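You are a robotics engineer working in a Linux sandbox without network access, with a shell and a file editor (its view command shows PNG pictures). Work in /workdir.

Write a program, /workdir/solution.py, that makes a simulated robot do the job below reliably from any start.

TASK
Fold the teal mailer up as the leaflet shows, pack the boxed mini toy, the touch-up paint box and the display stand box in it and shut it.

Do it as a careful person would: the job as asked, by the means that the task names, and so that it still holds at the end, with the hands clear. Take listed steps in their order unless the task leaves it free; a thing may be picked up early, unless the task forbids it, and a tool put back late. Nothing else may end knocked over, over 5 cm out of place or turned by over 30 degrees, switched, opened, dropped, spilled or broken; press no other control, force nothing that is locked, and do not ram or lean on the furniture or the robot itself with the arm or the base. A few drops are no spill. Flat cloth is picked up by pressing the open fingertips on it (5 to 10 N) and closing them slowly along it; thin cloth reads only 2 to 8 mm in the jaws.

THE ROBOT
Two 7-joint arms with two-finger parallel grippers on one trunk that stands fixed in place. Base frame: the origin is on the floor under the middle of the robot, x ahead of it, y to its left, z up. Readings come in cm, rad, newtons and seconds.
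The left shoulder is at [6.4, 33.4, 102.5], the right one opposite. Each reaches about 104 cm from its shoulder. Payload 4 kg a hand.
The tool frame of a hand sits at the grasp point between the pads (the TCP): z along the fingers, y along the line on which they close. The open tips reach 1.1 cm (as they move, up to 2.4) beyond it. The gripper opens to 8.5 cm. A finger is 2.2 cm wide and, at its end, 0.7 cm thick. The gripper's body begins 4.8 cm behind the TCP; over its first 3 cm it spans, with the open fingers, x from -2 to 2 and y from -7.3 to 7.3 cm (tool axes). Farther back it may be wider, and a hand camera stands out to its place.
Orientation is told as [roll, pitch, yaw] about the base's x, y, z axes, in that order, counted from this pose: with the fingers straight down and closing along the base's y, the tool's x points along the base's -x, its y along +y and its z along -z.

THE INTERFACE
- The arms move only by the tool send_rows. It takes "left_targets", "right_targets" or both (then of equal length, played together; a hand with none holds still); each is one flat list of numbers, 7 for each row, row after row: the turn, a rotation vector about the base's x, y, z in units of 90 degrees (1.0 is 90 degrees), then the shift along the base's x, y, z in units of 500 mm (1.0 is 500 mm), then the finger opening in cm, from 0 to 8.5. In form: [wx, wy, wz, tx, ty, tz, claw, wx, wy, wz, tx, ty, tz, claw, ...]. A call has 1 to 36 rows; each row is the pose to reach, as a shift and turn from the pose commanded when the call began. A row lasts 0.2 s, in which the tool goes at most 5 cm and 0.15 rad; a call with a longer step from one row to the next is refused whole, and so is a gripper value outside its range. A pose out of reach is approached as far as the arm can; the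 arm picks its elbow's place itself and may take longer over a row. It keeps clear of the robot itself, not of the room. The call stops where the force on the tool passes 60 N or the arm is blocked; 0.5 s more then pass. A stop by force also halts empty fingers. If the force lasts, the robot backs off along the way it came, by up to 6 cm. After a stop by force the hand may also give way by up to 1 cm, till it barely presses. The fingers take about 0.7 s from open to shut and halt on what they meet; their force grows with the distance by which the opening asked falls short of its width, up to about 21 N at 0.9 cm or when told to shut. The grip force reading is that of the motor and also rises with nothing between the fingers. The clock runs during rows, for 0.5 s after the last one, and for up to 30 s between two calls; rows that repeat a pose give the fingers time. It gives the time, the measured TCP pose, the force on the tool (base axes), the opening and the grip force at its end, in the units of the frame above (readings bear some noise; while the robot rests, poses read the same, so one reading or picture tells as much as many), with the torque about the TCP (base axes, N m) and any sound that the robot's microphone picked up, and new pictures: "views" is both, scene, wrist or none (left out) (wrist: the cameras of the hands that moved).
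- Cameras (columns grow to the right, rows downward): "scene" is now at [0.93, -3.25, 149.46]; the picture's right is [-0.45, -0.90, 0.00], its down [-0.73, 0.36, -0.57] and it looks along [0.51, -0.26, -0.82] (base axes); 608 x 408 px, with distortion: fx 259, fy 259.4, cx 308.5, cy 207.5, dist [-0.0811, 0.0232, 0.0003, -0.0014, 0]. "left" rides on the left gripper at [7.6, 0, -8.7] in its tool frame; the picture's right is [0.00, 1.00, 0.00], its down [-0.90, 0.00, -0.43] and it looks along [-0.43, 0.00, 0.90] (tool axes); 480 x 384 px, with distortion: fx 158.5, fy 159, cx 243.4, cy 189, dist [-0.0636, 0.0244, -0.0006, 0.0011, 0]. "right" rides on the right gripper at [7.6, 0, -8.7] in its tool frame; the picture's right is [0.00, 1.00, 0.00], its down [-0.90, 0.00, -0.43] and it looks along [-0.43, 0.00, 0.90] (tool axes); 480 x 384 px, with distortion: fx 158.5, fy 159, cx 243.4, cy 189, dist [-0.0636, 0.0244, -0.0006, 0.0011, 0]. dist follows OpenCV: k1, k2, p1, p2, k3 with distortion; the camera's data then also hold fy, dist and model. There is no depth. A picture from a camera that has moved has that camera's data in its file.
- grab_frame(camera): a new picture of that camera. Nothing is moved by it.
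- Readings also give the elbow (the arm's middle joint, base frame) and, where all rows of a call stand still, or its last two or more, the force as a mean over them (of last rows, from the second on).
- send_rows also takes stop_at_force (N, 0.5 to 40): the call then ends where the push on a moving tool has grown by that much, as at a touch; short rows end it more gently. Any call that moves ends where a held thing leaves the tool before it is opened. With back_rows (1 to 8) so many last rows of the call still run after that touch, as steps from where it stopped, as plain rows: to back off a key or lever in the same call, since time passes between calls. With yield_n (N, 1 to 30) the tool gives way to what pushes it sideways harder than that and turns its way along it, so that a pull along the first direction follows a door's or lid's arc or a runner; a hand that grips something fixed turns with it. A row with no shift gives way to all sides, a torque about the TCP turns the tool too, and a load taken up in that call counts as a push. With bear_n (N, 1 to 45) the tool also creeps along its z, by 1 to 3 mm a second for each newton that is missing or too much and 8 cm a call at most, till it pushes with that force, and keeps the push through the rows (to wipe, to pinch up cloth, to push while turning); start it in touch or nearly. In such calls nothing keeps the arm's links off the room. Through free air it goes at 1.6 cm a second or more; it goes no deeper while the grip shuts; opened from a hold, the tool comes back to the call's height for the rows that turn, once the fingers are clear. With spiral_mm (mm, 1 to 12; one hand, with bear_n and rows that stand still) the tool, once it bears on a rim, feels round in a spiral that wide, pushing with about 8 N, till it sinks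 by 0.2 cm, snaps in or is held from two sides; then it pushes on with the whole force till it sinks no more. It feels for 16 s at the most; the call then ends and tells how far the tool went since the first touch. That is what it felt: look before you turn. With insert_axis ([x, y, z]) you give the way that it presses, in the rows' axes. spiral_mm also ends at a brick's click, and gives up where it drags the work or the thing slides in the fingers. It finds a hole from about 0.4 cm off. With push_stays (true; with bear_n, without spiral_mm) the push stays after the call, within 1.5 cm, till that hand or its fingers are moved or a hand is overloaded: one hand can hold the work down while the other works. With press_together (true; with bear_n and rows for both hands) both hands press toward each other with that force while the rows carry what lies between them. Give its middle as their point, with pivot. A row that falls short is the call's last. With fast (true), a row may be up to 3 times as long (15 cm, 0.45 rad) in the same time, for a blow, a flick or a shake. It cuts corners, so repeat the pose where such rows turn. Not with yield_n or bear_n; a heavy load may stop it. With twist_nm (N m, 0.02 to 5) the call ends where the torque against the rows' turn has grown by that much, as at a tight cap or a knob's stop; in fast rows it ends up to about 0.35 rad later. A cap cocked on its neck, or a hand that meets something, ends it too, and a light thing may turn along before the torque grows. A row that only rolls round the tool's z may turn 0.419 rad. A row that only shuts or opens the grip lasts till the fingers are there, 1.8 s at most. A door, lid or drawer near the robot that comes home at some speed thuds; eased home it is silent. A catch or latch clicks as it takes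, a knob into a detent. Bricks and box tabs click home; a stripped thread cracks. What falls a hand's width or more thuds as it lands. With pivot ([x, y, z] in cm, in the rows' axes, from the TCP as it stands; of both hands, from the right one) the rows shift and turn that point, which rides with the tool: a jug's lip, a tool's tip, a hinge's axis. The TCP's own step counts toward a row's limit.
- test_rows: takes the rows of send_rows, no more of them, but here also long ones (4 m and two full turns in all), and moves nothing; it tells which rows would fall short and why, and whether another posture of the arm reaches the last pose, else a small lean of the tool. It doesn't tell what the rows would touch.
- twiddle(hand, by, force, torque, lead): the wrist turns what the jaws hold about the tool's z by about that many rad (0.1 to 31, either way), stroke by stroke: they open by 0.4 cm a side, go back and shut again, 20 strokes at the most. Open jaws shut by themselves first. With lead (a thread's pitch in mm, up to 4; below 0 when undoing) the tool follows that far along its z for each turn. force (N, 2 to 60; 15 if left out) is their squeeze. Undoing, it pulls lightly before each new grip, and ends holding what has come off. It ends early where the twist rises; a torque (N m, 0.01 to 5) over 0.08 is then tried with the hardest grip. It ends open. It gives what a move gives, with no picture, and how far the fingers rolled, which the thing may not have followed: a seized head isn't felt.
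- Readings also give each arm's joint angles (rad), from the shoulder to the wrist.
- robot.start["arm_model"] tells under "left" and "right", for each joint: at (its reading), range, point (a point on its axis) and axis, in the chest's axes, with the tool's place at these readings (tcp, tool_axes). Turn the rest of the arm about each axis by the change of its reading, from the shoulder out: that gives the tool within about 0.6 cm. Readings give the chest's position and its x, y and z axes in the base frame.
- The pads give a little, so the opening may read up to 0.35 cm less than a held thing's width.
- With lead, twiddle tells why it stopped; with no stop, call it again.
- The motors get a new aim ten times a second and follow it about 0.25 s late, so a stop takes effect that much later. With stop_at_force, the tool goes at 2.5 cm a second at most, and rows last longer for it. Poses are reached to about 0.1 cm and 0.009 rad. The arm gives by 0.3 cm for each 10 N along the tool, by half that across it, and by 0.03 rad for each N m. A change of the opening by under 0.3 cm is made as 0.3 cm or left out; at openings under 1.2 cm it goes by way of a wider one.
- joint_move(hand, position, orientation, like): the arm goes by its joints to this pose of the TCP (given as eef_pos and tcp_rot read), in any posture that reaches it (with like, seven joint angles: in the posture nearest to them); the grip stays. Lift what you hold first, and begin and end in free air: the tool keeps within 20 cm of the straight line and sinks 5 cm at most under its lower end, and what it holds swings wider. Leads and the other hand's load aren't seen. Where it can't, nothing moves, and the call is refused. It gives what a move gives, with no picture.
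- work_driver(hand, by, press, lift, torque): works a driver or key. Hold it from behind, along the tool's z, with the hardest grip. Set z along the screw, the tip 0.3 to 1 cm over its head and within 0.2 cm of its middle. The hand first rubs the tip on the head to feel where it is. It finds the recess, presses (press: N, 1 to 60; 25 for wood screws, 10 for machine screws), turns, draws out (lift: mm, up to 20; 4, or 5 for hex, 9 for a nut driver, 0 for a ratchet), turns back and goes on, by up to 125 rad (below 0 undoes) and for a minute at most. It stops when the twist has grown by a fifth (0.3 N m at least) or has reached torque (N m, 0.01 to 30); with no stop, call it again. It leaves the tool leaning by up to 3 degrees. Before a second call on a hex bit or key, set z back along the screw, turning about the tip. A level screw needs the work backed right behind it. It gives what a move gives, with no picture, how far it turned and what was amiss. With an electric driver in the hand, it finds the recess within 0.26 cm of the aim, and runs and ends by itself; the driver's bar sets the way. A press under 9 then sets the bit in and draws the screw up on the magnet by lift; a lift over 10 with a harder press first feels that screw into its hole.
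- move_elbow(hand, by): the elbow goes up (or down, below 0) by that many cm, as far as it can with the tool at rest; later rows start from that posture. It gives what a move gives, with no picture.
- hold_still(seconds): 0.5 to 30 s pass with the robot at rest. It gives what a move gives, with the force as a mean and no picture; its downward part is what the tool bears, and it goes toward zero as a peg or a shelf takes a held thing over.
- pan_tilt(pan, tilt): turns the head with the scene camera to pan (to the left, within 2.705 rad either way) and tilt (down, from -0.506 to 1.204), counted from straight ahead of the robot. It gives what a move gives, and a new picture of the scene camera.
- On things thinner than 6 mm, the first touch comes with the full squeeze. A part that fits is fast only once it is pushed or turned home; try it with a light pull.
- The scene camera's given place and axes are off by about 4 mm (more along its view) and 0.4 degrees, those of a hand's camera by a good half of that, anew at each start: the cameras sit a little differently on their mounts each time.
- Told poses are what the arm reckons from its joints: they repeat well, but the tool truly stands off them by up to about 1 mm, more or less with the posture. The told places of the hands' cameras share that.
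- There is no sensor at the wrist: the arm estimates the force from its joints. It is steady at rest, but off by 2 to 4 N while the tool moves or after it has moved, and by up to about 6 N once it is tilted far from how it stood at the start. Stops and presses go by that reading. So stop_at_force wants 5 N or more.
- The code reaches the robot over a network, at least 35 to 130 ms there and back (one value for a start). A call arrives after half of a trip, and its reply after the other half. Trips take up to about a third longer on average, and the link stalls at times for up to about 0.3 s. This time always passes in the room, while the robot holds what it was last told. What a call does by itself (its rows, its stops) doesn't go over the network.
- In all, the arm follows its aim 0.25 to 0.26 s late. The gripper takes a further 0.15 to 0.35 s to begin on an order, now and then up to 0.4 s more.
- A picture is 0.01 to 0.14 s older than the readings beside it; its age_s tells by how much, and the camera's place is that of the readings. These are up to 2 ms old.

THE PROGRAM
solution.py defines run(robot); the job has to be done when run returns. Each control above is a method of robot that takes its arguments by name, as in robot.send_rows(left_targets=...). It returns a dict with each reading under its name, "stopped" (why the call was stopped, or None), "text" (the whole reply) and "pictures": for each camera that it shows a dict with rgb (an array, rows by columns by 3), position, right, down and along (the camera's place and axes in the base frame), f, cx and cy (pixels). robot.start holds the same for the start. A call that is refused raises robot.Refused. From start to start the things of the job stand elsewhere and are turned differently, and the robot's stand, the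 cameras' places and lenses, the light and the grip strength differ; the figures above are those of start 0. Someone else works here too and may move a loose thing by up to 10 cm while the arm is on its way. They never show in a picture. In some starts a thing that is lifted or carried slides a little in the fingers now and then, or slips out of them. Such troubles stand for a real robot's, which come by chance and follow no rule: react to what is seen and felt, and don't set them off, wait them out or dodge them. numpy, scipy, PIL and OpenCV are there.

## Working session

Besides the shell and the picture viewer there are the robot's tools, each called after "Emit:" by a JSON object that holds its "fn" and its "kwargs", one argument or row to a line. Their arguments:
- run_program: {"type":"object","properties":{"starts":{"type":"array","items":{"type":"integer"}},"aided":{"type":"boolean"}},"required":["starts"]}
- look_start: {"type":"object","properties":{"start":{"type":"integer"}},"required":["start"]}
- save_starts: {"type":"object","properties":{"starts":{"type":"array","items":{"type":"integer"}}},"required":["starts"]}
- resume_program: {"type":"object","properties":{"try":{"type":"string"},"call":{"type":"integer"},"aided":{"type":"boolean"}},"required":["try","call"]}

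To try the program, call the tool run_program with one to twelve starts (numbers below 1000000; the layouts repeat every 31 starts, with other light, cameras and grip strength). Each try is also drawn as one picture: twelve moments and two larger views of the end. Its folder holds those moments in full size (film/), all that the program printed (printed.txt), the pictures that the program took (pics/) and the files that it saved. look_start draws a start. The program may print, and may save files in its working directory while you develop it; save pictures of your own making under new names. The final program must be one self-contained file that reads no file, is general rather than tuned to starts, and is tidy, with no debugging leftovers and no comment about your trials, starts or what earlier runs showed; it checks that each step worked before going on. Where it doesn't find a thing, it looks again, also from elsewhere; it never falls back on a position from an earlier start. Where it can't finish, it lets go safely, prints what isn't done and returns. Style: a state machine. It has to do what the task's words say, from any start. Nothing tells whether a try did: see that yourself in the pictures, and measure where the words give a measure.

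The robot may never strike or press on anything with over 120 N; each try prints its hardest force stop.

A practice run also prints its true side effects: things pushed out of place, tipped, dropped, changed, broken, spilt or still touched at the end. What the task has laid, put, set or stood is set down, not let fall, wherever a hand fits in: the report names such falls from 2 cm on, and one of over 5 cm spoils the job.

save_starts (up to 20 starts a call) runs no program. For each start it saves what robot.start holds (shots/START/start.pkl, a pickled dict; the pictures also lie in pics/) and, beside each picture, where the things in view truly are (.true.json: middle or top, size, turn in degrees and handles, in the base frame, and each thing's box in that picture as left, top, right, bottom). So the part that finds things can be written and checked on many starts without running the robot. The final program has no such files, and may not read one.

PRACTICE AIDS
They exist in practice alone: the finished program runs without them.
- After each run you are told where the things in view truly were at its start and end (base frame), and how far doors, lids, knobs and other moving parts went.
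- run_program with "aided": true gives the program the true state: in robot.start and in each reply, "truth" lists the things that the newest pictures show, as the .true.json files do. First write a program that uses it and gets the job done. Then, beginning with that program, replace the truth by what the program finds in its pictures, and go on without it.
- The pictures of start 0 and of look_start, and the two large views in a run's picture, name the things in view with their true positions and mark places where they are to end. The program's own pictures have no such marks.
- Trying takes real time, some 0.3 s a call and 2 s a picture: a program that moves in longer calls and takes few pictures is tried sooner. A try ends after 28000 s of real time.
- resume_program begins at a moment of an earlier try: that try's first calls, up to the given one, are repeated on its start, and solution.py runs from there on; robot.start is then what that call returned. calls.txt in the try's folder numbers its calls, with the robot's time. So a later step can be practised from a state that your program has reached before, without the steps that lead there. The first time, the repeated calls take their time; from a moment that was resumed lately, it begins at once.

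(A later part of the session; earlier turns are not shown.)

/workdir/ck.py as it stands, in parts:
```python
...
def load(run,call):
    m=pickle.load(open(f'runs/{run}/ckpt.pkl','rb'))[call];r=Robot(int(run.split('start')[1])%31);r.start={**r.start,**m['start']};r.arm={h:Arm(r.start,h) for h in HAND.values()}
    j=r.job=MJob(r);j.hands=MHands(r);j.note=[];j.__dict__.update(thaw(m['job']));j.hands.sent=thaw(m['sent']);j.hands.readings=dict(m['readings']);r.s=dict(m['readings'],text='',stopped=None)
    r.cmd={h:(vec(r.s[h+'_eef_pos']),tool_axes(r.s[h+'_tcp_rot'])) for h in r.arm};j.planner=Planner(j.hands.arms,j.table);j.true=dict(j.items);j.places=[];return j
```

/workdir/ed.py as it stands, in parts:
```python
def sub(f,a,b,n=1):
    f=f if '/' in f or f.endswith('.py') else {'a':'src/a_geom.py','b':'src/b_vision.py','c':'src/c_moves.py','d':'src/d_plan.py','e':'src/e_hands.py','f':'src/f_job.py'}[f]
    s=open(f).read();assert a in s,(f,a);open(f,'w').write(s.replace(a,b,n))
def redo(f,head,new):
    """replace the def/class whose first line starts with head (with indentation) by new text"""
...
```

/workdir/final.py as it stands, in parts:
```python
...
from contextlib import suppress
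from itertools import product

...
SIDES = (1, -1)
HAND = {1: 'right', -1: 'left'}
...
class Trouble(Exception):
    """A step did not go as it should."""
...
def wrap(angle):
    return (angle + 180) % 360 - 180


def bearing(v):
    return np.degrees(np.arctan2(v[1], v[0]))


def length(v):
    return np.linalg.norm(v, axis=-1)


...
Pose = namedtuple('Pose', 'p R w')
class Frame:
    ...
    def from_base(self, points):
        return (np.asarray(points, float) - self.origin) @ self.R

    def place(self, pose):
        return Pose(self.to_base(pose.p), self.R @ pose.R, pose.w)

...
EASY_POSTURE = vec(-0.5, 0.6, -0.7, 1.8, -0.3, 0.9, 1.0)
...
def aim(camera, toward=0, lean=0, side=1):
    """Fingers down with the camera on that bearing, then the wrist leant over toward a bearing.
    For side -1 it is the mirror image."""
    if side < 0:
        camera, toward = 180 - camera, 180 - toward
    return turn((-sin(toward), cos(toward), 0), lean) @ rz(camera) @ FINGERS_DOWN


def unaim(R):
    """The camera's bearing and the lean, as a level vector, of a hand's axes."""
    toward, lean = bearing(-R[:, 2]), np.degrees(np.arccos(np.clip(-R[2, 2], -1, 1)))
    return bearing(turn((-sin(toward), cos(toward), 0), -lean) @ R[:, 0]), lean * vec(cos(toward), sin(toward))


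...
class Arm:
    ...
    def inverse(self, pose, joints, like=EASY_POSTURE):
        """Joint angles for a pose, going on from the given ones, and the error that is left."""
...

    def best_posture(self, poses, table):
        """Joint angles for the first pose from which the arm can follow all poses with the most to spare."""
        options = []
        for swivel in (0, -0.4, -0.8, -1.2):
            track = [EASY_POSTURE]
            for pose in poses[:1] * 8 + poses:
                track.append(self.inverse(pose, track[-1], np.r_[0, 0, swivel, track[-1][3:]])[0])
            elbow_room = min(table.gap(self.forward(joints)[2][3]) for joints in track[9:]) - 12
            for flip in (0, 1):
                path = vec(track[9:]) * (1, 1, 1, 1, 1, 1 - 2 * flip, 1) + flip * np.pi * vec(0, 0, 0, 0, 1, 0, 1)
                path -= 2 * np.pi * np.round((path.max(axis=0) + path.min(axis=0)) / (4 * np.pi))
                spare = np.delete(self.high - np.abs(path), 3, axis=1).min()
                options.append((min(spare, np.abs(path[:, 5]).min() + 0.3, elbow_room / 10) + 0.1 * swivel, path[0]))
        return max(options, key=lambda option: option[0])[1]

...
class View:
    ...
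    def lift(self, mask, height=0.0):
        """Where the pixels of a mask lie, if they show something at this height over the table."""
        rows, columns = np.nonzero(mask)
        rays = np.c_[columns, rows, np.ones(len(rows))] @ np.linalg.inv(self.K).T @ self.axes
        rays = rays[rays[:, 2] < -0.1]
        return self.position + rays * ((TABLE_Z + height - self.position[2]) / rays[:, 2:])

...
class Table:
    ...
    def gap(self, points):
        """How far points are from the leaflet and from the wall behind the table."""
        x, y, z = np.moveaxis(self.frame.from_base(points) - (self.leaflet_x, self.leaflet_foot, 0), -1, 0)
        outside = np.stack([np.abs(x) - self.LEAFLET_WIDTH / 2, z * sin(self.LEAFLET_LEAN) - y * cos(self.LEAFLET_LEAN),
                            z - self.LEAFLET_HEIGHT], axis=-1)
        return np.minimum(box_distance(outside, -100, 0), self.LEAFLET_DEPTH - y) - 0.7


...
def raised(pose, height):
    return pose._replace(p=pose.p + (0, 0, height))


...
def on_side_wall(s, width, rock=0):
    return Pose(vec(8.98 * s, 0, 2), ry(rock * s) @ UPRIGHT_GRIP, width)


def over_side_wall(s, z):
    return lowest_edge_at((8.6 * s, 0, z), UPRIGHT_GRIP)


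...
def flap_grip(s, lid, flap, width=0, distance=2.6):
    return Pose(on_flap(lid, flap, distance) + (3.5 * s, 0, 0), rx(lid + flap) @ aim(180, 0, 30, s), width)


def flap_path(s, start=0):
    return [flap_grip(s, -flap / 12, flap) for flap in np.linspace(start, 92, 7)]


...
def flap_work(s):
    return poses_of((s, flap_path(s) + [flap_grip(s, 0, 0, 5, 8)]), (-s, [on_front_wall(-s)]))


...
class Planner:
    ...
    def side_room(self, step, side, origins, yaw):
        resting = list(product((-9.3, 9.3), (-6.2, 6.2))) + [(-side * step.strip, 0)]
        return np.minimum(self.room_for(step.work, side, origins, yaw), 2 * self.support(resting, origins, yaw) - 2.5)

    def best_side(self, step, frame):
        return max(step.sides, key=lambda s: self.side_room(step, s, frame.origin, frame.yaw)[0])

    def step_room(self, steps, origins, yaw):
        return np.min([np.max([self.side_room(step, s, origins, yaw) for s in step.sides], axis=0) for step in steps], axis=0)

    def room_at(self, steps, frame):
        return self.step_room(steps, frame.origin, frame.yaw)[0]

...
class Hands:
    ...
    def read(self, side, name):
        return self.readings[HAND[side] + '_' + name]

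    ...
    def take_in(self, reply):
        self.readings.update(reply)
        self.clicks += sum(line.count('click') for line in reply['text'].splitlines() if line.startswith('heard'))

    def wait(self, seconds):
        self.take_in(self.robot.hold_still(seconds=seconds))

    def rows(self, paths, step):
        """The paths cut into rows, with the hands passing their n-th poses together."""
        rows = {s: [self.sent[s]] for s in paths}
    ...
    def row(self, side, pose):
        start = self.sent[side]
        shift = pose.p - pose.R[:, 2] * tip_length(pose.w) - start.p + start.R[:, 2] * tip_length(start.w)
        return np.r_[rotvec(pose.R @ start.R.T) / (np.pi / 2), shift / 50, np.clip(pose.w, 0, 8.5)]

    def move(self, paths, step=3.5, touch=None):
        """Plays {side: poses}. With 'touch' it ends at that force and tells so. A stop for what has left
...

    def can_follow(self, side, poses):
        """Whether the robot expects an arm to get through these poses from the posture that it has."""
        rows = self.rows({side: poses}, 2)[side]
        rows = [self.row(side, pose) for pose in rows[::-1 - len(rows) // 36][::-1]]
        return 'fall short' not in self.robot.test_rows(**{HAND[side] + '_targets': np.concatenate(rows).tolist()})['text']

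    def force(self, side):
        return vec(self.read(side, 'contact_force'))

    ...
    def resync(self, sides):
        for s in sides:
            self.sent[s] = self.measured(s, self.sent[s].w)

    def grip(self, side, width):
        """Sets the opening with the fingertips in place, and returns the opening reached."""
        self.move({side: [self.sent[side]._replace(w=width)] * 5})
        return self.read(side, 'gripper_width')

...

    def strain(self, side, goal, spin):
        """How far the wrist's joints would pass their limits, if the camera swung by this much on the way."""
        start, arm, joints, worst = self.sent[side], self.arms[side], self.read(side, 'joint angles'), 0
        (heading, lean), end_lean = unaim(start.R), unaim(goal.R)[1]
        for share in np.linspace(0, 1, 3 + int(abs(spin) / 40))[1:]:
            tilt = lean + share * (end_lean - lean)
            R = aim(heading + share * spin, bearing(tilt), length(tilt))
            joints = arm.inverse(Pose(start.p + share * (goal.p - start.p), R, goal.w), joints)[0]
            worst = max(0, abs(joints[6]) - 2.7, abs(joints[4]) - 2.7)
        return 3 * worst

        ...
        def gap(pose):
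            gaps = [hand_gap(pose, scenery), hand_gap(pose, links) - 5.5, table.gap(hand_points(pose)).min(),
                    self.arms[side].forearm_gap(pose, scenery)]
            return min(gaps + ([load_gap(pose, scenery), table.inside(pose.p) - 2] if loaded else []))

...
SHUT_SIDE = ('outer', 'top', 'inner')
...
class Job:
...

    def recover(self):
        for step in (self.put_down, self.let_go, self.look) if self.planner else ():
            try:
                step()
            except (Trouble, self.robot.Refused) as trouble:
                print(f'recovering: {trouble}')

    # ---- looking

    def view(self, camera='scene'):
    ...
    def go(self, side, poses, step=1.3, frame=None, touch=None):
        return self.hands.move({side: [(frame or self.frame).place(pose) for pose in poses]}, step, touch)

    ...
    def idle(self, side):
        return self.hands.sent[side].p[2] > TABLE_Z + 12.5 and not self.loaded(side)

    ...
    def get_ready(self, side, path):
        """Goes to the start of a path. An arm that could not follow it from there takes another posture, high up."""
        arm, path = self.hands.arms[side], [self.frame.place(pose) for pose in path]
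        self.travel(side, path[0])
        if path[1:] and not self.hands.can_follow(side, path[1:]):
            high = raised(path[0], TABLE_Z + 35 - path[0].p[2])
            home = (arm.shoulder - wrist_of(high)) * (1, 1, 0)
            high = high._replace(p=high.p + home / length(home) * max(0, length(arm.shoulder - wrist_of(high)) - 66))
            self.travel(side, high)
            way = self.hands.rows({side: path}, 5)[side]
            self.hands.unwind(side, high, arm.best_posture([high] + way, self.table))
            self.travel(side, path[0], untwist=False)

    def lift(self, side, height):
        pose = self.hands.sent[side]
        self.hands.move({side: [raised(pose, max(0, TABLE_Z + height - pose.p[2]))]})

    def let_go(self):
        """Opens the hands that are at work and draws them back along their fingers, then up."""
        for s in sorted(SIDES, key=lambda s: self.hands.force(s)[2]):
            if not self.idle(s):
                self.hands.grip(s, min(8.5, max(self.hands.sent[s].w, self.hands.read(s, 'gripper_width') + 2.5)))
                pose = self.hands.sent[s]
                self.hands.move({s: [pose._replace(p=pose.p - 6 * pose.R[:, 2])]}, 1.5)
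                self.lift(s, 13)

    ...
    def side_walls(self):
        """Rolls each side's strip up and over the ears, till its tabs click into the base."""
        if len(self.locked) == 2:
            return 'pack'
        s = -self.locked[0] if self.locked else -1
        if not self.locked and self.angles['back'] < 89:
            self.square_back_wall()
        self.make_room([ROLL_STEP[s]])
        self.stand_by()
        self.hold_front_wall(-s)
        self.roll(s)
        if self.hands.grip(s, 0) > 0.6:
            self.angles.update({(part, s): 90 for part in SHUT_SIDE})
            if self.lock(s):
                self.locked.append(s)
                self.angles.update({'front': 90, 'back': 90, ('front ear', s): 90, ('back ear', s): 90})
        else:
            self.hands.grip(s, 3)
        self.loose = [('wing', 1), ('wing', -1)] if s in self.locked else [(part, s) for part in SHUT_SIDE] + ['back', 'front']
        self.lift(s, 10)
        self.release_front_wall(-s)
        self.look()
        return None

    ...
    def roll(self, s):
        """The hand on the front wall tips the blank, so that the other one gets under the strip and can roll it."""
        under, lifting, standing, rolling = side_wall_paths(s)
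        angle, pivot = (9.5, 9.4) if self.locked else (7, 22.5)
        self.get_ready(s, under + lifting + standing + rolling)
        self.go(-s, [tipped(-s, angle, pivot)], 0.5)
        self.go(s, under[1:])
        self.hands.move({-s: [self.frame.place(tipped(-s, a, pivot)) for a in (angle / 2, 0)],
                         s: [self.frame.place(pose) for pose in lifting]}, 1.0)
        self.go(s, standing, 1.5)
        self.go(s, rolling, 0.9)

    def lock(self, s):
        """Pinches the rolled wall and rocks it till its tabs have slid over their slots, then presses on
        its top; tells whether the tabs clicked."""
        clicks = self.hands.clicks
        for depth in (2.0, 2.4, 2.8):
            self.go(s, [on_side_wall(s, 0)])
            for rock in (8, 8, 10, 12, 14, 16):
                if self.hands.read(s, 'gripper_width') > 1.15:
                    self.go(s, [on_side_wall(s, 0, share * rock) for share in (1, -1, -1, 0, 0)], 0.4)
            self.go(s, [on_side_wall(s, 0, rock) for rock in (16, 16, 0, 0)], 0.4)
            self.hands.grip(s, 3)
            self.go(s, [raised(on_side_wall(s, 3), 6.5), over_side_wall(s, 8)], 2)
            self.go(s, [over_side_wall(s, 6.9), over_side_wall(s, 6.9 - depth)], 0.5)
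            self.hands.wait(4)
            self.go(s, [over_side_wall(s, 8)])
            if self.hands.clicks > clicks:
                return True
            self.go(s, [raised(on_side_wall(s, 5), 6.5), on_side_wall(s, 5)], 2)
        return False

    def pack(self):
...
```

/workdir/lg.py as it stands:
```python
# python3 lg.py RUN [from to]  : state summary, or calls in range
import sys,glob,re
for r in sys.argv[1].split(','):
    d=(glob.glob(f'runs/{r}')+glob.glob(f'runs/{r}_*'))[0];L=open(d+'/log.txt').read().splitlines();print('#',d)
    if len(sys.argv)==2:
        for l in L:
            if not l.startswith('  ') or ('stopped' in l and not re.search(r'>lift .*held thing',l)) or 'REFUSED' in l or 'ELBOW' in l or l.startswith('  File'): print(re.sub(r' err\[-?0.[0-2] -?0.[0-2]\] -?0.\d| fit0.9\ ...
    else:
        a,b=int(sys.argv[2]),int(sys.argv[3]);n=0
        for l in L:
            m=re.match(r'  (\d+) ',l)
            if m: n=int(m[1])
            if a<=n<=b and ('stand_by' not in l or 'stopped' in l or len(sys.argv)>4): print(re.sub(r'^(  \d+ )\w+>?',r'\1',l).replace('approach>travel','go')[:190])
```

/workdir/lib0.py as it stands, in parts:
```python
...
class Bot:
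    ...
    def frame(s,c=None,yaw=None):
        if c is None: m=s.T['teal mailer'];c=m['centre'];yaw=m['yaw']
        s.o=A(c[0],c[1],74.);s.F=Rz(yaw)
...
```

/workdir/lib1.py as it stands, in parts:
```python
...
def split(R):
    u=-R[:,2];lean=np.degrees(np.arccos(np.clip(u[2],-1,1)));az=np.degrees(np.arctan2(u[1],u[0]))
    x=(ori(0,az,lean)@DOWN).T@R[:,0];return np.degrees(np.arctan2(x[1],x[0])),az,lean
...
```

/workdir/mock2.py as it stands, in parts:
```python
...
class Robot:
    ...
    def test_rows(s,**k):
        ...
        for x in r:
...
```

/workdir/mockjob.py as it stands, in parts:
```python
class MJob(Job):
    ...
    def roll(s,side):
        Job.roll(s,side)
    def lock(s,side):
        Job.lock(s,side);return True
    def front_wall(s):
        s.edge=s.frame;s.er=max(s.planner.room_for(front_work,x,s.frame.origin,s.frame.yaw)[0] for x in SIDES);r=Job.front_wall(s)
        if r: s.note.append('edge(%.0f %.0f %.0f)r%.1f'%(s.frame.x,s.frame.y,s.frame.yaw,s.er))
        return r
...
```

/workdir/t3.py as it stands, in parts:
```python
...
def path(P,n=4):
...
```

```bash
cd /workdir && cat ed.py && cat mockjob.py && cat > tmp/e2.py <<'E'
from ed import *
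# --- joint strain
sub('a', '''    def best_posture(self, poses, table):''', '''    def strain(self, poses, joints=None):
        """How far the wrist's rolling joints come into the last part of their range, on the way through poses."""
        if joints is None:
            joints = self.inverse(poses[0], self.inverse(poses[0], EASY_POSTURE)[0])[0]
            joints = np.radians(wrap(np.degrees(joints)))
        strains = []
        for pose in poses:
            joints = self.inverse(pose, joints)[0]
            strains.append(max(0, abs(joints[6]) - 2.7, abs(joints[4]) - 2.7))
        return strains

    def best_posture(self, poses, table):''')
redo('e', '    def strain(self, side, goal, spin):', '''    def strain(self, side, goal, spin):
        """The strain on the wrist at a goal, if the camera swung by this much on the way."""
        start, poses = self.sent[side], []
        (heading, lean), end_lean = unaim(start.R), unaim(goal.R)[1]
        for share in np.linspace(0, 1, 3 + int(abs(spin) / 40))[1:]:
            tilt = lean + share * (end_lean - lean)
            R = aim(heading + share * spin, bearing(tilt), length(tilt))
            poses.append(Pose(start.p + share * (goal.p - start.p), R, goal.w))
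        return 3 * self.arms[side].strain(poses, self.read(side, 'joint angles'))[-1]
''')
redo('e', '    def can_follow(self, side, poses):', '''    def can_follow(self, side, poses, table):
        """Whether an arm can get through these poses from the posture that it has. One whose wrist runs
        out of range swings its elbow instead, for which there is no room near the wall."""
        arm, poses = self.arms[side], self.rows({side: poses}, 2)[side]
        poses = poses[::-1 - len(poses) // 36][::-1]
        if table.gap(arm.shoulder) < 52 and max(arm.strain(poses, self.read(side, 'joint angles'))) > 0.4:
            return False
        targets = {HAND[side] + '_targets': np.concatenate([self.row(side, pose) for pose in poses]).tolist()}
        return 'fall short' not in self.robot.test_rows(**targets)['text']
''')
sub('f', "self.hands.can_follow(side, path[1:])", "self.hands.can_follow(side, path[1:], self.table)")
redo('d', '    def best_side(self, step, frame):', '''    def best_side(self, step, frame):
        """The side from which a step has the most room and strains the wrist least."""
        def worth(s):
            room = self.side_room(step, s, frame.origin, frame.yaw)[0]
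            strain = max(self.arms[s].strain([frame.place(pose) for side, pose in step.work(s) if side == s]))
            return min(room, 2 + room / 10) - 3 * min(strain, 0.5)
        return max(step.sides, key=worth)
''')
sub('c', "flap_path(s) + [flap_grip(s, 0, 0, 5, 8)]", "[flap_grip(s, 0, 0, 5, 8)] + flap_path(s)")
# --- waiting and letting go
redo('e', '    def wait(self, seconds):', '''    def wait(self, seconds):
        self.take_in(self.robot.hold_still(seconds=seconds))
        if self.readings['stopped']:
            self.resync(SIDES)
''')
redo('f', '    def recover(self):', '''    def recover(self):
        if self.planner:
            sides = sorted(SIDES, key=lambda s: self.hands.force(s)[2])
            for step in (self.put_down, *(partial(self.let_go, s) for s in sides), self.look):
                try:
                    step()
                except (Trouble, self.robot.Refused) as trouble:
                    print(f'recovering: {trouble}')
''')
redo('f', '    def let_go(self):', '''    def let_go(self, side):
        """Opens a hand that is at work and draws it back along its fingers, then up."""
        if not self.idle(side) or length(self.frame.from_base(self.hands.sent[side].p)[:2]) < 15:
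            self.hands.grip(side, min(8.5, max(self.hands.sent[side].w, self.hands.read(side, 'gripper_width') + 2.5)))
            pose = self.hands.sent[side]
            self.hands.move({side: [pose._replace(p=pose.p - 6 * pose.R[:, 2])]}, 1.5)
            self.lift(side, 13)
''')
sub('a', "from itertools import product", "from functools import partial\nfrom itertools import product")
# --- locking
sub('f', '''        self.roll(s)
        if self.hands.grip(s, 0) > 0.6:
            self.angles.update({(part, s): 90 for part in SHUT_SIDE})
            if self.lock(s):
                self.locked.append(s)
                self.angles.update({'front': 90, 'back': 90, ('front ear', s): 90, ('back ear', s): 90})
        else:
            self.hands.grip(s, 3)
        self.loose = [('wing', 1), ('wing', -1)] if s in self.locked else [(part, s) for part in SHUT_SIDE] + ['back', 'front']
        self.lift(s, 10)
''', '''        clicks, self.loose = self.hands.clicks, [(part, s) for part in SHUT_SIDE] + ['back', 'front']
        try:
            self.roll(s)
            self.lock(s, clicks)
        finally:
            if self.hands.clicks > clicks:
                self.locked.append(s)
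                self.loose = [('wing', 1), ('wing', -1)]
                self.angles.update({'front': 90, 'back': 90, ('front ear', s): 90, ('back ear', s): 90})
        self.lift(s, 10)
''')
sub('f', '''        self.go(s, rolling, 0.9)
''', '''        self.go(s, rolling, 0.9)
        if self.hands.grip(s, 0) < 0.6:
            raise Trouble('the side wall is not in the fingers')
        self.angles.update({(part, s): 90 for part in SHUT_SIDE})
''')
sub('f', '''    def lock(self, s):
        """Pinches the rolled wall and rocks it till its tabs have slid over their slots, then presses on
        its top; tells whether the tabs clicked."""
        clicks = self.hands.clicks
''', '''    def lock(self, s, clicks):
        """Rocks the pinched wall till its tabs have slid over their slots, then presses on its top, and
        goes on so till there have been more clicks."""
''')
sub('f', '''            self.go(s, [over_side_wall(s, 6.9), over_side_wall(s, 6.9 - depth)], 0.5)
            self.hands.wait(4)
''', '''            with suppress(Trouble):
                self.go(s, [over_side_wall(s, 6.9), over_side_wall(s, 6.9 - depth)], 0.5)
                self.hands.wait(4)
''')
sub('f', '''                return True
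            self.go(s, [raised(on_side_wall(s, 5), 6.5), on_side_wall(s, 5)], 2)
        return False
''', '''                return
            self.go(s, [raised(on_side_wall(s, 5), 6.5), on_side_wall(s, 5)], 2)
''')
E
PYTHONPATH=. python3 tmp/e2.py; grep -n "lock" mockjob.py smoke.py
```

```text
def sub(f,a,b,n=1):
    f=f if '/' in f or f.endswith('.py') else {'a':'src/a_geom.py','b':'src/b_vision.py','c':'src/c_moves.py','d':'src/d_plan.py','e':'src/e_hands.py','f':'src/f_job.py'}[f]
    s=open(f).read();assert a in s,(f,a);open(f,'w').write(s.replace(a,b,n))
def redo(f,head,new):
    """replace the def/class whose first line starts with head (with indentation) by new text"""
    f={'a':'src/a_geom.py','b':'src/b_vision.py','c':'src/c_moves.py','d':'src/d_plan.py','e':'src/e_hands.py','f':'src/f_job.py'}.get(f,f)
    L=open(f).read().split('\n');I=[i for i,l in enumerate(L) if l.startswith(head)];assert len(I)==1,(head,I)
    i=I[0];ind=len(head)-len(head.lstrip());j=i+1
    while j<len(L) and (not L[j].strip() or len(L[j])-len(L[j].lstrip())>ind): j+=1
    while not L[j-1].strip(): j-=1
    if not new.strip():
        while j<len(L) and not L[j].strip(): j+=1
    L[i:j]=new.strip('\n').split('\n') if new.strip() else [];open(f,'w').write('\n'.join(L))
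class MJob(Job):
    def view(s,camera='scene'): return None
    def survey(s):
        m=s.robot.T['teal mailer'];s.frame=Frame(*m['centre'][:2],m['yaw']);pic=s.robot.start['pictures']['scene']
        V=[View(s.robot.start['pictures'][c],s.hands.solids(),c) for c in CAMERAS];tune_cameras(V,s.frame)
        s.table=Table(V[0],s.frame);s.planner=Planner(s.hands.arms,s.table)
        s.true={k:Found(Frame(*s.robot.T[k]['centre'][:2],s.robot.T[k]['yaw']),ITEMS[k],1,1) for k in ITEMS};s.first=dict(s.true),s.frame;s.places=[]
        s.look();s.find_items(None);return 'clear the way'
    def look(s):
        if s.angles.get('rocked'): s.settle()
        s.stand_by()
    def check_unmoved(s): pass
    def is_packed(s,name,v): return name in s.packed
    def find_items(s,v,needed=0): s.items={k:f for k,f in s.true.items() if k not in s.packed}
    def pick(s,name,grasp):
        global find_item,fit_top
        fit_top=lambda v,f:f
        find_item=lambda *a,**k:s.true[name]
        s.picking=name;Job.pick(s,name,grasp);s.picking=None
    def park(s,name,*a):
        ok=Job.park(s,name,*a);s.note.append(('park ' if ok else 'NOPARK ')+name.split()[-2]+('*' if s.state=='pack' else ''))
        if ok: s.true[name]=s.items[name]
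        return ok
    def fetch(s,name):
        global find_item,fit_top
        fit_top=lambda v,f:f
        find_item=lambda *a,**k:s.true[name]
        it=s.true[name];f=s.planner.fetching(it,s.scenery(name));s.picking=name;ok=Job.fetch(s,name);s.picking=None
        if ok: s.true[name]=it._replace(frame=f[1]);s.note.append('fetch %s %s'%(name.split()[-2],(f[1].origin-it.frame.origin)[:2].round()))
        elif s.state=='pack': s.tries['pack']=99
        return ok
    def ears(s):
        global ear_angles
        ear_angles=lambda v,f,a:{e:a.get(e,0) for e in product(('front ear','back ear'),SIDES)};return Job.ears(s)
    def roll(s,side):
        Job.roll(s,side)
    def lock(s,side):
        Job.lock(s,side);return True
    def front_wall(s):
        s.edge=s.frame;s.er=max(s.planner.room_for(front_work,x,s.frame.origin,s.frame.yaw)[0] for x in SIDES);r=Job.front_wall(s)
        if r: s.note.append('edge(%.0f %.0f %.0f)r%.1f'%(s.frame.x,s.frame.y,s.frame.yaw,s.er))
        return r
    def carry_mailer(s,p):
        for k,c in s.outlines_of_items().items():
            if footprint_gap(way_between(s.frame,p),LOW_PARTS if not s.locked else BOX_PARTS,c).min()<0: s.note.append('HIT '+k.split()[-2])
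        s.places.append(p);s.note.append(s.state[:4]+'(%.0f %.0f %.0f)r%.1f/%.1f'%(p.x,p.y,p.yaw,s.planner.room_at(WALL_STEPS,p),s.planner.room_at(LID_STEPS,p)));Job.carry_mailer(s,p)
mockjob.py:37:    def lock(s,side):
mockjob.py:38:        Job.lock(s,side);return True
mockjob.py:45:            if footprint_gap(way_between(s.frame,p),LOW_PARTS if not s.locked else BOX_PARTS,c).min()<0: s.note.append('HIT '+k.split()[-2])
smoke.py:35:    def lock(s,side):
smoke.py:36:        Job.lock(s,side);return True
```

```bash
cd /workdir && sed -i 's/def lock(s,side):/def lock(s,side,c):/; s/Job.lock(s,side);return True/s.hands.clicks+=2;Job.lock(s,side,c)/' mockjob.py smoke.py && for r in 32 33 35 45 73; do python3 lg.py 061_start$r | grep -E "^#|pack|clear|survey|shut|press" | sed -E 's/ w[RL]=[-0-9\/]+//g' | cut -c1-175; done
```

```text
# runs/061_start32
== survey 0-10 M(53.7 1.0 -30) mini[-0.2 -0.2]2 paint[0.2 0.1]-7 stand[0.2 -0.1]8
== clear the way 10-29 M(53.7 1.0 -30) mini[-0.1 -0.2]5 stand[0.2 -0.0]11 paint[-0.1 -0.0]1
== clear the way 29-49 M(53.7 1.0 -30) mini[-0.1 -0.2]5 paint[0.6 0.2]-2 stand[0.4 0.1]-8
== pack 267-292 M(55.3 2.0 -73) err[0.1 0.1] 1.3 mini[-0.1 -0.2]4 paint[0.2 -0.3]-3 stand@[4.9 0.6 1.1]7
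== pack 292-323 M(55.3 2.0 -73) err[0.1 0.1] 1.1 mini[0.1 -0.2]10 stand@[4.9 0.6 1.1]7 paint@[-4.8 0.3 1.2]-1
!! pack 330 Trouble('the boxed mini toy is not where it seemed to be')
== pack 323-330 M(55.3 2.1 -73) err[0.0 0.1] 1.0 mini[0.0 0.2]1 paint@[-4.8 0.3 1.2]-1 stand@[4.9 0.6 1.1]7
!! pack 343 Trouble('the boxed mini toy is not where it seemed to be')
== pack 337-343 M(55.3 2.1 -73) err[0.0 0.1] 1.1 mini[-0.1 0.1]-1 paint@[-4.8 0.3 1.2]-1 stand@[4.9 0.6 1.1]7
  371 pack>set_in>put_down l5 p[0.1 -0.0 1.7] F[-1 0 2] w4.21 stopped in row 5 (left hand): the force on the tool changed by as much as was asked
== pack 350-374 M(55.3 2.1 -73) err[0.0 0.1] 1.1 paint@[-4.9 0.4 1.2]-1 stand@[4.9 0.6 1.1]7 mini@[0.1 0.1 1.6]1
== pack 374-378 M(55.3 2.1 -73) err[0.0 0.1] 1.1 mini@[0.1 0.1 1.6]1 paint@[-4.9 0.4 1.2]-1 stand@[4.9 0.6 1.1]7
== shut 453-474 M(53.4 3.5 -81) lid=90/88 flap=90/91
== press home 474-485 M(53.4 3.5 -80) lid=90/91 flap=90/89
# runs/061_start33
== survey 0-9 M(58.4 -6.8 -52) mini[-0.3 -0.1]0 paint[0.5 -0.1]-2 stand[0.4 -0.1]-6
== clear the way 9-27 M(58.4 -6.7 -52) mini[-0.3 -0.1]0 paint[0.5 -0.1]-3 stand[0.1 -0.3]-1
== pack 255-280 M(53.1 -5.9 -74) err[0.2 0.0] 1.5 mini[-0.3 -0.1]1 paint[0.5 -0.1]-3 stand@[5.1 0.5 1.1]7
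  296 pack>set_in>pick>clasp>grip r5 p[25.5 22.7 0.7] F[2 -1 0] w3.43 stopped in row 5 (right hand): the held thing left the tool
== pack 280-309 M(53.1 -6.0 -73) err[0.2 0.1] 1.6 mini[-0.3 -0.2]-1 stand@[5.1 0.5 1.1]7 paint@[-4.8 0.3 1.2]0
!! pack 315 Trouble('the boxed mini toy is not where it seemed to be')
== pack 309-315 M(53.1 -5.9 -73) err[0.1 0.1] 1.7 mini[-0.1 -0.1]1 paint@[-4.8 0.3 1.2]0 stand@[5.1 0.5 1.1]7
  337 pack>set_in>pick>clasp>grip l5 p[-33.6 12.5 1.4] F[0 -0 -1] w4.90 stopped in row 5 (left hand): the held thing left the tool
  344 pack>set_in>pick>clasp>grip l5 p[-33.4 12.5 1.4] F[1 0 1] w3.88 stopped in row 5 (left hand): the held thing left the tool
== pack 322-354 M(53.0 -5.9 -73) err[0.1 0.1] 1.5 paint@[-5.2 0.3 1.2]-1 stand@[5.1 0.6 1.1]7 mini@[0.2 0.3 1.6]2
== pack 354-358 M(53.0 -5.9 -73) err[0.1 0.1] 1.5 mini@[0.2 0.3 1.6]2 paint@[-5.2 0.3 1.2]-1 stand@[5.1 0.6 1.1]7
== shut 414-433 M(53.5 -5.5 -72) lid=90/91 flap=90/89
== press home 433-444 M(53.5 -5.5 -72) lid=90/91 flap=90/89
# runs/061_start35
== survey 0-9 M(53.1 -8.1 -41) mini[-0.4 -0.0]-0 paint[0.8 0.1]-6 stand[0.3 0.0]2
== clear the way 9-29 M(53.2 -8.1 -41) mini[-0.4 -0.0]-3 stand[0.4 0.1]2 paint[0.6 -0.1]3
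== pack 288-313 M(52.1 -9.5 -74) err[-0.1 0.3] -1.2 mini[-0.5 -0.0]1 paint[0.2 0.2]-1 stand@[4.8 0.5 1.1]5
== pack 313-341 M(52.1 -9.5 -74) err[-0.0 0.2] -1.1 mini[-0.4 -0.1]-1 stand@[4.8 0.5 1.1]5 paint@[-5.1 0.5 1.2]-4
!! pack 348 Trouble('the boxed mini toy is not where it seemed to be')
== pack 341-348 M(52.1 -9.4 -74) mini[-0.3 -0.0]1 paint@[-5.1 0.5 1.2]-4 stand@[4.8 0.5 1.1]5
== pack 356-381 M(52.0 -9.5 -74) paint@[-5.4 0.6 1.2]-5 stand@[4.8 0.5 1.1]5 mini@[-0.0 0.2 1.6]-1
== pack 381-385 M(52.1 -9.4 -74) err[-0.1 0.2] -1.1 mini@[-0.0 0.2 1.6]-1 paint@[-5.4 0.6 1.2]-5 stand@[4.8 0.5 1.1]5
== shut 440-465 M(52.5 -9.4 -74) lid=91/90 flap=91/90
== press home 465-476 M(52.5 -9.4 -74) lid=91/90 flap=91/89
# runs/061_start45
== survey 0-9 M(55.2 -14.5 -49) mini[-0.2 -0.2]1 paint[0.3 -0.1]5 stand[0.2 -0.0]1
== clear the way 9-31 M(55.2 -14.4 -49) mini[-0.1 -0.1]2 stand[0.2 -0.0]-2 paint[0.5 -0.2]3
!! clear the way 33 Trouble('the display stand box is not where it seemed to be')
== clear the way 31-33 M(55.2 -14.4 -49) mini[-0.1 -0.1]2 paint[0.5 -0.2]3 stand[0.0 1.1]1
!! pack 271 Trouble('the display stand box is not where it seemed to be')
== pack 266-271 M(52.5 -9.8 -73) mini[0.0 0.0]-3 paint[0.6 -0.2]2 stand[-0.1 0.1]1
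== pack 279-307 M(52.5 -9.7 -73) mini[0.1 0.1]-4 paint[0.5 -0.2]-0 stand@[4.9 0.4 1.1]4
== pack 307-333 M(52.6 -9.8 -73) err[0.1 0.3] 0.0 mini[0.0 0.0]-3 stand@[4.9 0.4 1.1]4 paint@[-4.9 0.4 1.2]-2
== pack 333-361 M(52.6 -9.7 -73) err[0.1 0.3] 0.1 paint@[-4.9 0.4 1.2]-2 stand@[5.0 0.3 1.1]4 mini@[0.1 0.5 1.6]0
== pack 361-365 M(52.6 -9.7 -73) err[0.0 0.3] 0.3 mini@[0.1 0.5 1.6]0 paint@[-4.9 0.4 1.2]-2 stand@[5.0 0.3 1.1]4
== shut 438-459 M(52.8 -9.8 -74) lid=90/90 flap=93/90
== press home 459-470 M(52.8 -9.8 -74) lid=90/91 flap=93/89
# runs/061_start73
== survey 0-9 M(44.9 -46.7 -102) mini[-0.1 -0.1]0 paint[0.1 -0.2]-0 stand[0.1 -0.1]1
== clear the way 9-35 M(44.9 -46.7 -102) paint[0.0 -0.0]-1 stand[0.2 -0.1]0 mini[-0.1 -0.0]-4
== clear the way 35-56 M(44.9 -46.7 -102) paint[0.2 -0.2]-1 mini[21.3 -38.7]7 stand[0.3 -0.0]-2
!! clear the way 59 Trouble('the boxed mini toy is gone')
== clear the way 56-59 M(44.9 -46.7 -102) paint[0.2 -0.2]-1 stand[0.3 -0.0]-2
== clear the way 67-70 M(44.9 -46.7 -102) paint[0.1 -0.2]-1 stand[0.3 -0.0]3 mini[0.0 0.1]-2
== pack 282-309 M(47.6 -29.6 -82) err[-0.1 0.3] -0.1 paint[0.2 -0.8]-3 mini[-30.7 12.4]-50 stand@[4.8 0.5 1.1]6
== pack 309-337 M(47.6 -29.6 -82) mini[-0.4 0.9]-11 stand@[4.9 0.5 1.1]6 paint@[-4.9 0.4 1.2]-2
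!! pack 344 Trouble('the boxed mini toy is gone')
== pack 337-344 M(47.6 -29.5 -82) err[-0.0 0.3] 0.0 paint@[-4.9 0.4 1.2]-2 stand@[4.9 0.5 1.1]6
!! pack 374 Trouble('the boxed mini toy is not in the fingers')
== pack 351-374 M(47.6 -29.6 -82) mini[5.4 -3.9]-0 paint@[-4.9 0.4 1.2]-2 stand@[4.9 0.5 1.1]6
  406 pack>set_in>put_down r5 p[0.0 0.0 1.7] F[-0 -0 -1] w4.20 stopped in row 5 (right hand): the force on the tool changed by as much as was asked
== pack 382-409 M(47.6 -29.5 -82) paint@[-4.9 0.4 1.2]-2 stand@[4.8 0.5 1.1]6 mini@[-0.1 0.3 1.6]0
== pack 409-413 M(47.6 -29.5 -82) mini@[-0.1 0.3 1.6]0 paint@[-4.9 0.4 1.2]-2 stand@[4.8 0.5 1.1]6
== shut 468-486 M(47.8 -30.4 -87) lid=90/91 flap=90/89
== press home 486-497 M(47.8 -30.4 -87) lid=90/91 flap=90
```

```bash
cd /workdir && sed -n '/^def find_item/,$p' src/b_vision.py
```

```text
def find_item(view, name, allowed, floor=0.0):
    """Where an item lies in a view, flat or on its side, among the places that pass the test 'allowed'; or None."""
    (width, depth, height), hidden, results = ITEMS[name], view.hidden | swell(view.teal(), 1), []
    for patch in item_patches(view, name, allowed, floor + height / 2):
        x, y, _ = view.lift(patch, floor + height / 2).mean(axis=0)
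        solid = np.zeros(patch.shape, np.uint8)
        cv2.fillConvexPoly(solid, cv2.convexHull(cv2.findNonZero(patch.astype(np.uint8))), 1)
        weights = cv2.GaussianBlur(np.where(hidden, solid, 2.0 * solid - 1).astype(np.float32), (0, 0), 0.7)
        match = Match(view, weights, Frame(x, y, 0).to_base(box_corners((-8, -8, 0), (8, 8, 6))), 3)
        for size, doubt in (((width, depth, height), 1), ((height, depth, width), 0.85)):
            corners = item_corners(size) + (0, 0, floor)

            def outline(values):
                blur = np.clip(values[3], -0.15, 0.35) * np.sign(corners - corners.mean(axis=0))
                return [Frame(*values[:3]).to_base(corners + blur)]

            def score(values):
                return match.score(outline(values))
            best = climb(score, max(((x, y, yaw, 0.1) for yaw in range(0, 180, 10)), key=score), (0.6, 0.6, 10, 0.15))
            fit, in_sight = match.agreement(outline(best))
            results.append(Found(Frame(*best[:3]), size, fit * doubt, in_sight))
    best = max(results, key=lambda found: found.quality * found.in_sight, default=None)
    return best if best and best.quality > 0.55 else None


def fit_top(view, found):
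    """Refines an item's place, seen from close by, by the edges of its top, which shade and glare don't shift.
    The worse its colour has shown it, the wider the search."""
    corners = item_corners(found.size)[[1, 3, 7, 5]]
    edges = list(zip(corners, np.roll(corners, -1, axis=0)))
    rim = np.vstack([np.linspace(a, b, 24)[2:-2] for a, b in edges])
    outward = np.repeat([(a + b) * (1, 1, 0) / length((a + b)[:2]) for a, b in edges], 20, axis=0)

    def contrast(shifts, yaw):
        points = [(rim + way * outward) @ rz(yaw).T + shifts[:, None] for way in (-0.13, 0.13)]
        inner, outer = (cv2.remap(view.rgb, view.project(found.frame.to_base(p)).astype(np.float32), None, cv2.INTER_LINEAR)
                        for p in points)
        return 10 * np.sqrt(length(inner - outer)).sum(axis=1)
    reach, swing = (0.75, 12) if found.quality > 0.85 else (2.1, 54)
    grid = vec(list(product(*[np.arange(-reach, reach + 0.1, 0.15)] * 2, [0])))
    yaws = np.arange(-swing, swing + 1, 3)
    scores = vec([contrast(grid, yaw) for yaw in yaws])
    turned, shifted = np.unravel_index(scores.argmax(), scores.shape)
    best = climb(lambda values: contrast(vec([(*values[:2], 0)]), values[2])[0],
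                 (*grid[shifted, :2], yaws[turned]), (0.1, 0.1, 1.5))
    return found._replace(frame=found.frame.moved(*best))
```

```bash
cd /workdir && cat > tmp/it.py <<'E'
import pickle,sys,glob
for r in sys.argv[1:]:
    S=pickle.load(open(f'runs/{r}/ckpt.pkl','rb'));last={};print(r)
    for n,m in sorted(S.items()):
        for k,v in m['job']['items'].items():
            f=v[1][0];cur=(round(f[1],1),round(f[2],1),round(f[3]),v[1][1][2],round(v[1][2],2),round(v[1][3],2))
            if k not in last or abs(cur[0]-last[k][0])+abs(cur[1]-last[k][1])>1 or cur[3]!=last[k][3]: print('  ',n,m['job']['state'],k.split()[-2],cur)
            last[k]=cur
E
python3 tmp/it.py 061_start32 061_start33 061_start35 061_start73; python3 lg.py 061_start73 36 70 all | cut -c1-150; ls runs/061_start73/pics | sed -n 1,400p | tr '\n' ' ' | sed 's/[0-9]*_[a-z]*.json//g; s/[0-9]*_[a-z]*.true.json//g' | cut -c1-900
```

```text
061_start32
   10 clear the way mini (np.float64(56.4), np.float64(34.6), 53, 2.6, np.float64(0.96), np.float64(0.95))
   10 clear the way paint (np.float64(81.2), np.float64(3.6), 139, 1.8, np.float64(0.96), np.float64(0.99))
   10 clear the way stand (np.float64(86.2), np.float64(-4.9), 16, 1.6, np.float64(0.96), np.float64(0.98))
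   29 clear the way paint (np.float64(78.8), np.float64(6.9), 126, 1.8, np.float64(0.96), np.float64(0.99))
   49 clear the way stand (np.float64(80.9), np.float64(-14.1), 151, 1.6, np.float64(0.97), np.float64(0.99))
   337 pack mini (np.float64(51.8), np.float64(31.6), 54, 2.6, np.float64(0.94), np.float64(0.9))
   350 pack mini (np.float64(49.8), np.float64(30.2), 51, 2.6, np.float64(0.82), np.float64(1.0))
061_start33
   9 clear the way mini (np.float64(55.4), np.float64(23.7), 41, 2.6, np.float64(0.98), np.float64(0.99))
   9 clear the way paint (np.float64(82.7), np.float64(-23.8), 85, 1.8, np.float64(0.95), np.float64(0.98))
   9 clear the way stand (np.float64(92.2), np.float64(-12.0), 68, 1.6, np.float64(0.95), np.float64(0.98))
   27 clear the way stand (np.float64(33.1), np.float64(4.7), -1, 1.6, np.float64(0.96), np.float64(0.99))
   322 pack mini (np.float64(55.5), np.float64(29.7), 40, 2.6, np.float64(0.86), np.float64(0.99))
061_start35
   9 clear the way mini (np.float64(54.9), np.float64(23.3), 146, 2.6, np.float64(0.96), np.float64(0.99))
   9 clear the way paint (np.float64(89.4), np.float64(-17.0), 63, 1.8, np.float64(0.93), np.float64(0.99))
   9 clear the way stand (np.float64(73.1), np.float64(-29.2), 92, 1.6, np.float64(0.94), np.float64(0.99))
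   29 clear the way paint (np.float64(81.8), np.float64(-16.2), 106, 1.8, np.float64(0.96), np.float64(0.99))
   356 pack mini (np.float64(51.9), np.float64(15.5), 147, 2.6, np.float64(0.98), np.float64(0.99))
061_start73
   9 clear the way mini (np.float64(63.1), np.float64(-27.4), 61, 2.6, np.float64(0.99), np.float64(0.99))
   9 clear the way paint (np.float64(55.2), np.float64(-70.3), 48, 1.8, np.float64(0.95), np.float64(0.98))
   9 clear the way stand (np.float64(78.5), np.float64(-65.8), 26, 1.6, np.float64(0.96), np.float64(0.98))
   35 clear the way mini (np.float64(65.5), np.float64(-26.6), 23, 2.6, np.float64(0.98), np.float64(1.0))
   56 clear the way mini (np.float64(86.9), np.float64(-65.3), 34, 2.6, np.float64(0.73), np.float64(0.99))
   56 clear the way stand (np.float64(72.2), np.float64(-66.6), 116, 1.6, np.float64(0.97), np.float64(0.99))
   70 overhang mini (np.float64(65.6), np.float64(-26.5), 25, 2.6, np.float64(0.98), np.float64(1.0))
   309 pack mini (np.float64(34.9), np.float64(-14.2), 157, 2.6, np.float64(0.77), np.float64(0.99))
   337 pack mini (np.float64(65.2), np.float64(-25.7), 16, 2.6, np.float64(0.8), np.float64(0.99))
   382 pack mini (np.float64(65.6), np.float64(-26.5), 27, 2.6, np.float64(0.96), np.float64(0.99))
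# runs/061_start73
  36 shift_item>park>pick>travel>follow r30 p[13.4 34.8 5.6] F[1 2 -1] w7.15
  38 shift_item>park>pick r7 p[11.8 36.7 1.0] F[1 1 -2] w7.15
  39 shift_item>park>pick>clasp>grip r5 p[11.9 36.7 1.0] F[0 1 -1] w6.89
  40 shift_item>park>pick>clasp>grip r5 p[11.8 36.7 1.0] F[0 1 -1] w6.55
  41 shift_item>park>pick>clasp>grip r5 p[11.9 36.7 1.0] F[-1 1 -3] w6.29
  42 shift_item>park>pick>clasp>grip r5 p[11.8 36.7 1.0] F[1 1 -2] w5.88
  43 shift_item>park>pick>clasp>grip r5 p[11.9 36.7 1.1] F[-0 0 -2] w5.59
  44 shift_item>park>pick>clasp>grip r5 p[11.8 36.7 1.0] F[0 0 -2] w5.28
  45 shift_item>park>pick>clasp>grip r5 p[11.9 36.7 1.0] F[1 1 -2] w4.99
  46 shift_item>park>pick r4 p[11.8 36.7 4.3] F[-0 1 -1] w4.99
  47 shift_item>park>carry>travel>follow r17 p[13.9 30.5 4.3] F[-2 -1 -1] w4.99
  48 shift_item>park>put_down r5 p[13.9 30.4 1.4] F[-1 1 -0] w4.99
  49 shift_item>park>put_down r5 p[13.9 30.5 1.0] F[-3 1 1] w4.99
  50 shift_item>park>put_down>grip r6 p[13.9 30.4 0.9] F[-1 0 2] w7.08
  51 shift_item>park>put_down r4 p[13.9 30.4 3.9] F[-3 2 -1] w7.08
  52 look>stand_by>travel>follow r18 p[15.0 1.8 12.1] F[-1 1 -2] w0.00
  53 look>stand_by>travel>follow r10 p[15.7 -15.5 17.0] F[1 2 -2] w0.00
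== clear the way 35-56 t127 M(44.9 -46.7 -102) err[-0.1 0.1] 0.3 paint[0.2 -0.2]-1 mini[21.3 -38.7]7 stand[0.3 -0.0]-2
  57 shift_item>fetch>travel>follow r34 p[11.1 42.7 7.1] F[1 2 -2] w7.03
!! clear the way 59 Trouble('the boxed mini toy is gone')
== clear the way 56-59 t140 M(44.9 -46.7 -102) err[-0.1 0.1] 0.3 paint[0.2 -0.2]-1 stand[0.3 -0.0]-2
  60 let_go>grip r5 p[11.1 42.7 7.1] F[0 3 -2] w8.52
  61 let_go r5 p[13.7 38.5 10.5] F[0 2 -1] w8.52
  62 let_go>lift r1 p[13.7 38.6 13.0] F[-0 1 -2] w8.52
  63 look>stand_by>travel>follow r25 p[15.3 -1.9 16.1] F[-0 2 -1] w0.00
  64 look>stand_by>travel>follow r8 p[15.7 -15.4 17.0] F[-1 2 -1] w0.00
== clear the way 67-70 t152 M(44.9 -46.7 -102) err[-0.1 0.1] 0.4 paint[0.1 -0.2]-1 stand[0.3 -0.0]3 mini[0.0 0.1]-2
 000_left.png  000_right.png  000_scene.png  001_scene.png  002_right.png  003_left.png  009_scene.png  010_right.png  011_left.png  017_right.png  043_scene.png  044_right.png  045_left.png  048_right.png  070_scene.png  071_right.png  072_left.png  075_right.png  076_scene.png  083_scene.png  084_right.png  085_left.png  086_scene.png  087_right.png  088_left.png  091_scene.png  100_scene.png  101_right.png  102_left.png  104_scene.png  121_scene.png  122_right.png  123_left.png  125_scene.png  138_scene.png  139_right.png  140_left.png  143_scene.png  153_scene.png  154_right.png  155_left.png  157_scene.png  170_scene.png  171_right.png  172_left.png  174_scene.png  187_scene.png  188_right.png  189_left.png  191_scene.png  210_scene.png  211_right.png  212_left.png  214_scene.png  236_scene.png  237_right.png  238_left.png  240_scene.png  253_scene.png  284_scene.png  285_right.png 
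```

```bash
cd /workdir && cat pn.py; sed -n '/^class View/,/^class Match/p' src/b_vision.py; sed -n '/^def item_patches/,/^def find_item/p' src/b_vision.py
```

```text
# python3 pn.py RUN:CALL ... [z= c=] -> v.png  (pictures by call number)
import sys,os
from PIL import Image
def picname(run,n):
    G=[int(l.split()[0]) for l in open(f'runs/{run}/calls.txt') if 'grab_frame' in l];P=sorted((f[:-4] for f in os.listdir(f'runs/{run}/pics') if f.endswith('.png') and not f.startswith('000')),key=lambda f:int(f.split('_')[0]))
    return dict(zip(G[-len(P):],P))[n]
if __name__=='__main__':
    a=[x.split(':') for x in sys.argv[1:] if '=' not in x];o=dict(x.split('=') for x in sys.argv[1:] if '=' in x);z=float(o.get('z',1))
    N=[(r,picname(r,int(n))) for r,n in a];print(N);ims=[Image.open(f'runs/{r}/pics/{n}.png') for r,n in N]
    if 'c' in o: ims=[m.crop(eval(o['c'])) for m in ims]
    ims=[m.resize((int(m.width*z),int(m.height*z)),Image.LANCZOS) for m in ims];n=int(o.get('n',2 if len(ims)==4 else 3));w=max(m.width for m in ims);h=max(m.height for m in ims)
    out=Image.new('RGB',(w*min(n,len(ims)),h*(-(-len(ims)//n))))
    for i,m in enumerate(ims): out.paste(m,(w*(i%n),h*(i//n)))
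    out.save('v.png')
class View:
    """A picture freed of distortion, with its camera and the part of it that the robot may hide."""

    def __init__(self, picture, robot_boxes, camera='scene', mount=np.zeros(6)):
        self.K = vec((picture['f'], 0, picture['cx']), (0, picture.get('fy', picture['f']), picture['cy']), (0, 0, 1))
        self.camera, self.told = camera, (vec(picture['position']), vec(picture['right'], picture['down'], picture['along']))
        self.remount(mount)
        rgb = cv2.undistort(np.ascontiguousarray(picture['rgb'], np.uint8), self.K, vec(picture.get('dist', [0] * 5)))
        self.rgb = cv2.GaussianBlur(rgb.astype(np.float32), (0, 0), 0.6)
        self.hue, self.saturation, self.value = cv2.split(cv2.cvtColor(self.rgb / 255, cv2.COLOR_RGB2HSV))
        self.hidden = self.region(robot_boxes) | swell(self.value < 0.17, 1)

    def remount(self, mount):
        """Puts the camera off its told place by a shift and a turn, both in its own axes."""
        position, axes = self.told
        self.position, self.axes = position + mount[:3] @ axes, Rotation.from_rotvec(np.radians(mount[3:])).as_matrix() @ axes

    def project(self, points):
        local = (points - self.position) @ self.axes.T
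        local[..., 2] = np.maximum(local[..., 2], 0.5)
        return (local @ self.K.T)[..., :2] / local[..., 2:]

    def lift(self, mask, height=0.0):
        """Where the pixels of a mask lie, if they show something at this height over the table."""
        rays = np.c_[columns, rows, np.ones(len(rows))] @ np.linalg.inv(self.K).T @ self.axes
        rays = rays[rays[:, 2] < -0.1]
        return self.position + rays * ((TABLE_Z + height - self.position[2]) / rays[:, 2:])

    def region(self, solids):
        """The pixels that these convex solids, given by their corners, cover."""
        mask = np.zeros(self.value.shape, np.uint8)
        for corners in solids:
            if ((corners - self.position) @ self.axes[2]).min() > 1.5:
                cv2.fillConvexPoly(mask, cv2.convexHull(np.round(self.project(corners)).astype(np.int32)), 1)
        return mask > 0

    def teal(self):
        red, green, blue = cv2.split(self.rgb)
        return (green - red > 0.14 * (green + red) + 2) & (blue > red)

    def wood(self):
        return (self.hue > 22) & (self.hue < 44) & (self.saturation > 0.44) & (self.value > 0.4) & ~self.hidden

    def mailer_weights(self, leaflet=None, box=False):
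        """For each pixel, from 1 (shows the mailer) through 0 (can't tell) to -1 (doesn't).
        Once the mailer is a box, its contents and the print on its lid don't speak against it."""
        teal = self.teal()
        shade = self.rgb[..., 1] - self.rgb[..., 0]
        high, low = (f(shade, np.ones((5, 5), np.uint8)) for f in (cv2.dilate, cv2.erode))
        ramp = np.clip((2 * shade - high - low) / (high - low + 1) * 1.5, -1, 1)
        weights = np.where(swell(teal, 1) & swell(~teal, 2), ramp, 2.0 * teal - 1)
        weights[self.hidden & (weights < 0)] = 0
        if box:
            weights[shrink(enclosed(teal), 1) & (weights < 0)] = 0
        if leaflet is not None:
            weights[self.region([leaflet]) & (weights > 0)] *= 0.25
        return weights.astype(np.float32)

    def wood_colour(self):
        wood = self.wood()
        return (np.median(self.hue[wood]), np.median(self.saturation[wood])) if wood.sum() > 200 else (32, 0.57)

    def item_colour(self, name):
        """The pixels of an item's colour, which is judged against the wood of the table."""
        hue, saturation = self.wood_colour()
        if name == 'touch-up paint box':
            return (self.hue > 250) & (self.hue < 335) & (self.saturation > 0.2) & (self.value > 0.15)
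        if name == 'display stand box':
            return (self.hue > hue + 6.5) & (self.hue < 66) & (self.saturation > saturation - 0.12) & (self.value > 0.3)
        redder = (self.saturation - saturation) / 0.2 + np.minimum((hue - self.hue) / 6, 1)
        return (self.hue > 8) & (self.hue < hue - 1) & (redder > 0.95) & (self.value > 0.3)


class Match:
def item_patches(view, name, allowed, height):
    """The parts of a view that may show an item. Print and glare cut its colour up, so patches that lie
    close are taken together, both without and with the pale spots that touch them."""
    colour, span = shrink(swell(view.item_colour(name), 1), 1), length(vec(ITEMS[name]))
    pale = (view.saturation < view.wood_colour()[1] - 0.1) & ~view.teal()
    labellings = [cv2.connectedComponents((colour | (pale & (view.value > least))).astype(np.uint8))[1]
                  for least in (0.85, 0.7, 0.4)]
    patches = [(patch, view.lift(patch, height)) for patch in blobs(colour)]
    patches = [(patch, points.mean(axis=0)) for patch, points in patches if len(points) > 15]
    patches = [(patch, middle) for patch, middle in patches if allowed(middle)]
    for first, middle in patches:
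        joined = np.any([patch for patch, other in patches
                         if length(other - middle) < 0.55 * ITEMS[name][1] and patch.sum() > 0.12 * first.sum()], axis=0)
        yield joined
        for labels in labellings:
            grown = np.isin(labels, labels[joined])
            if 1.03 < grown.sum() / joined.sum() < 15 and length(view.lift(grown, height) - middle).max() < 1.3 * span:
                joined = grown
                yield joined


def find_item(view, name, allowed, floor=0.0):
```

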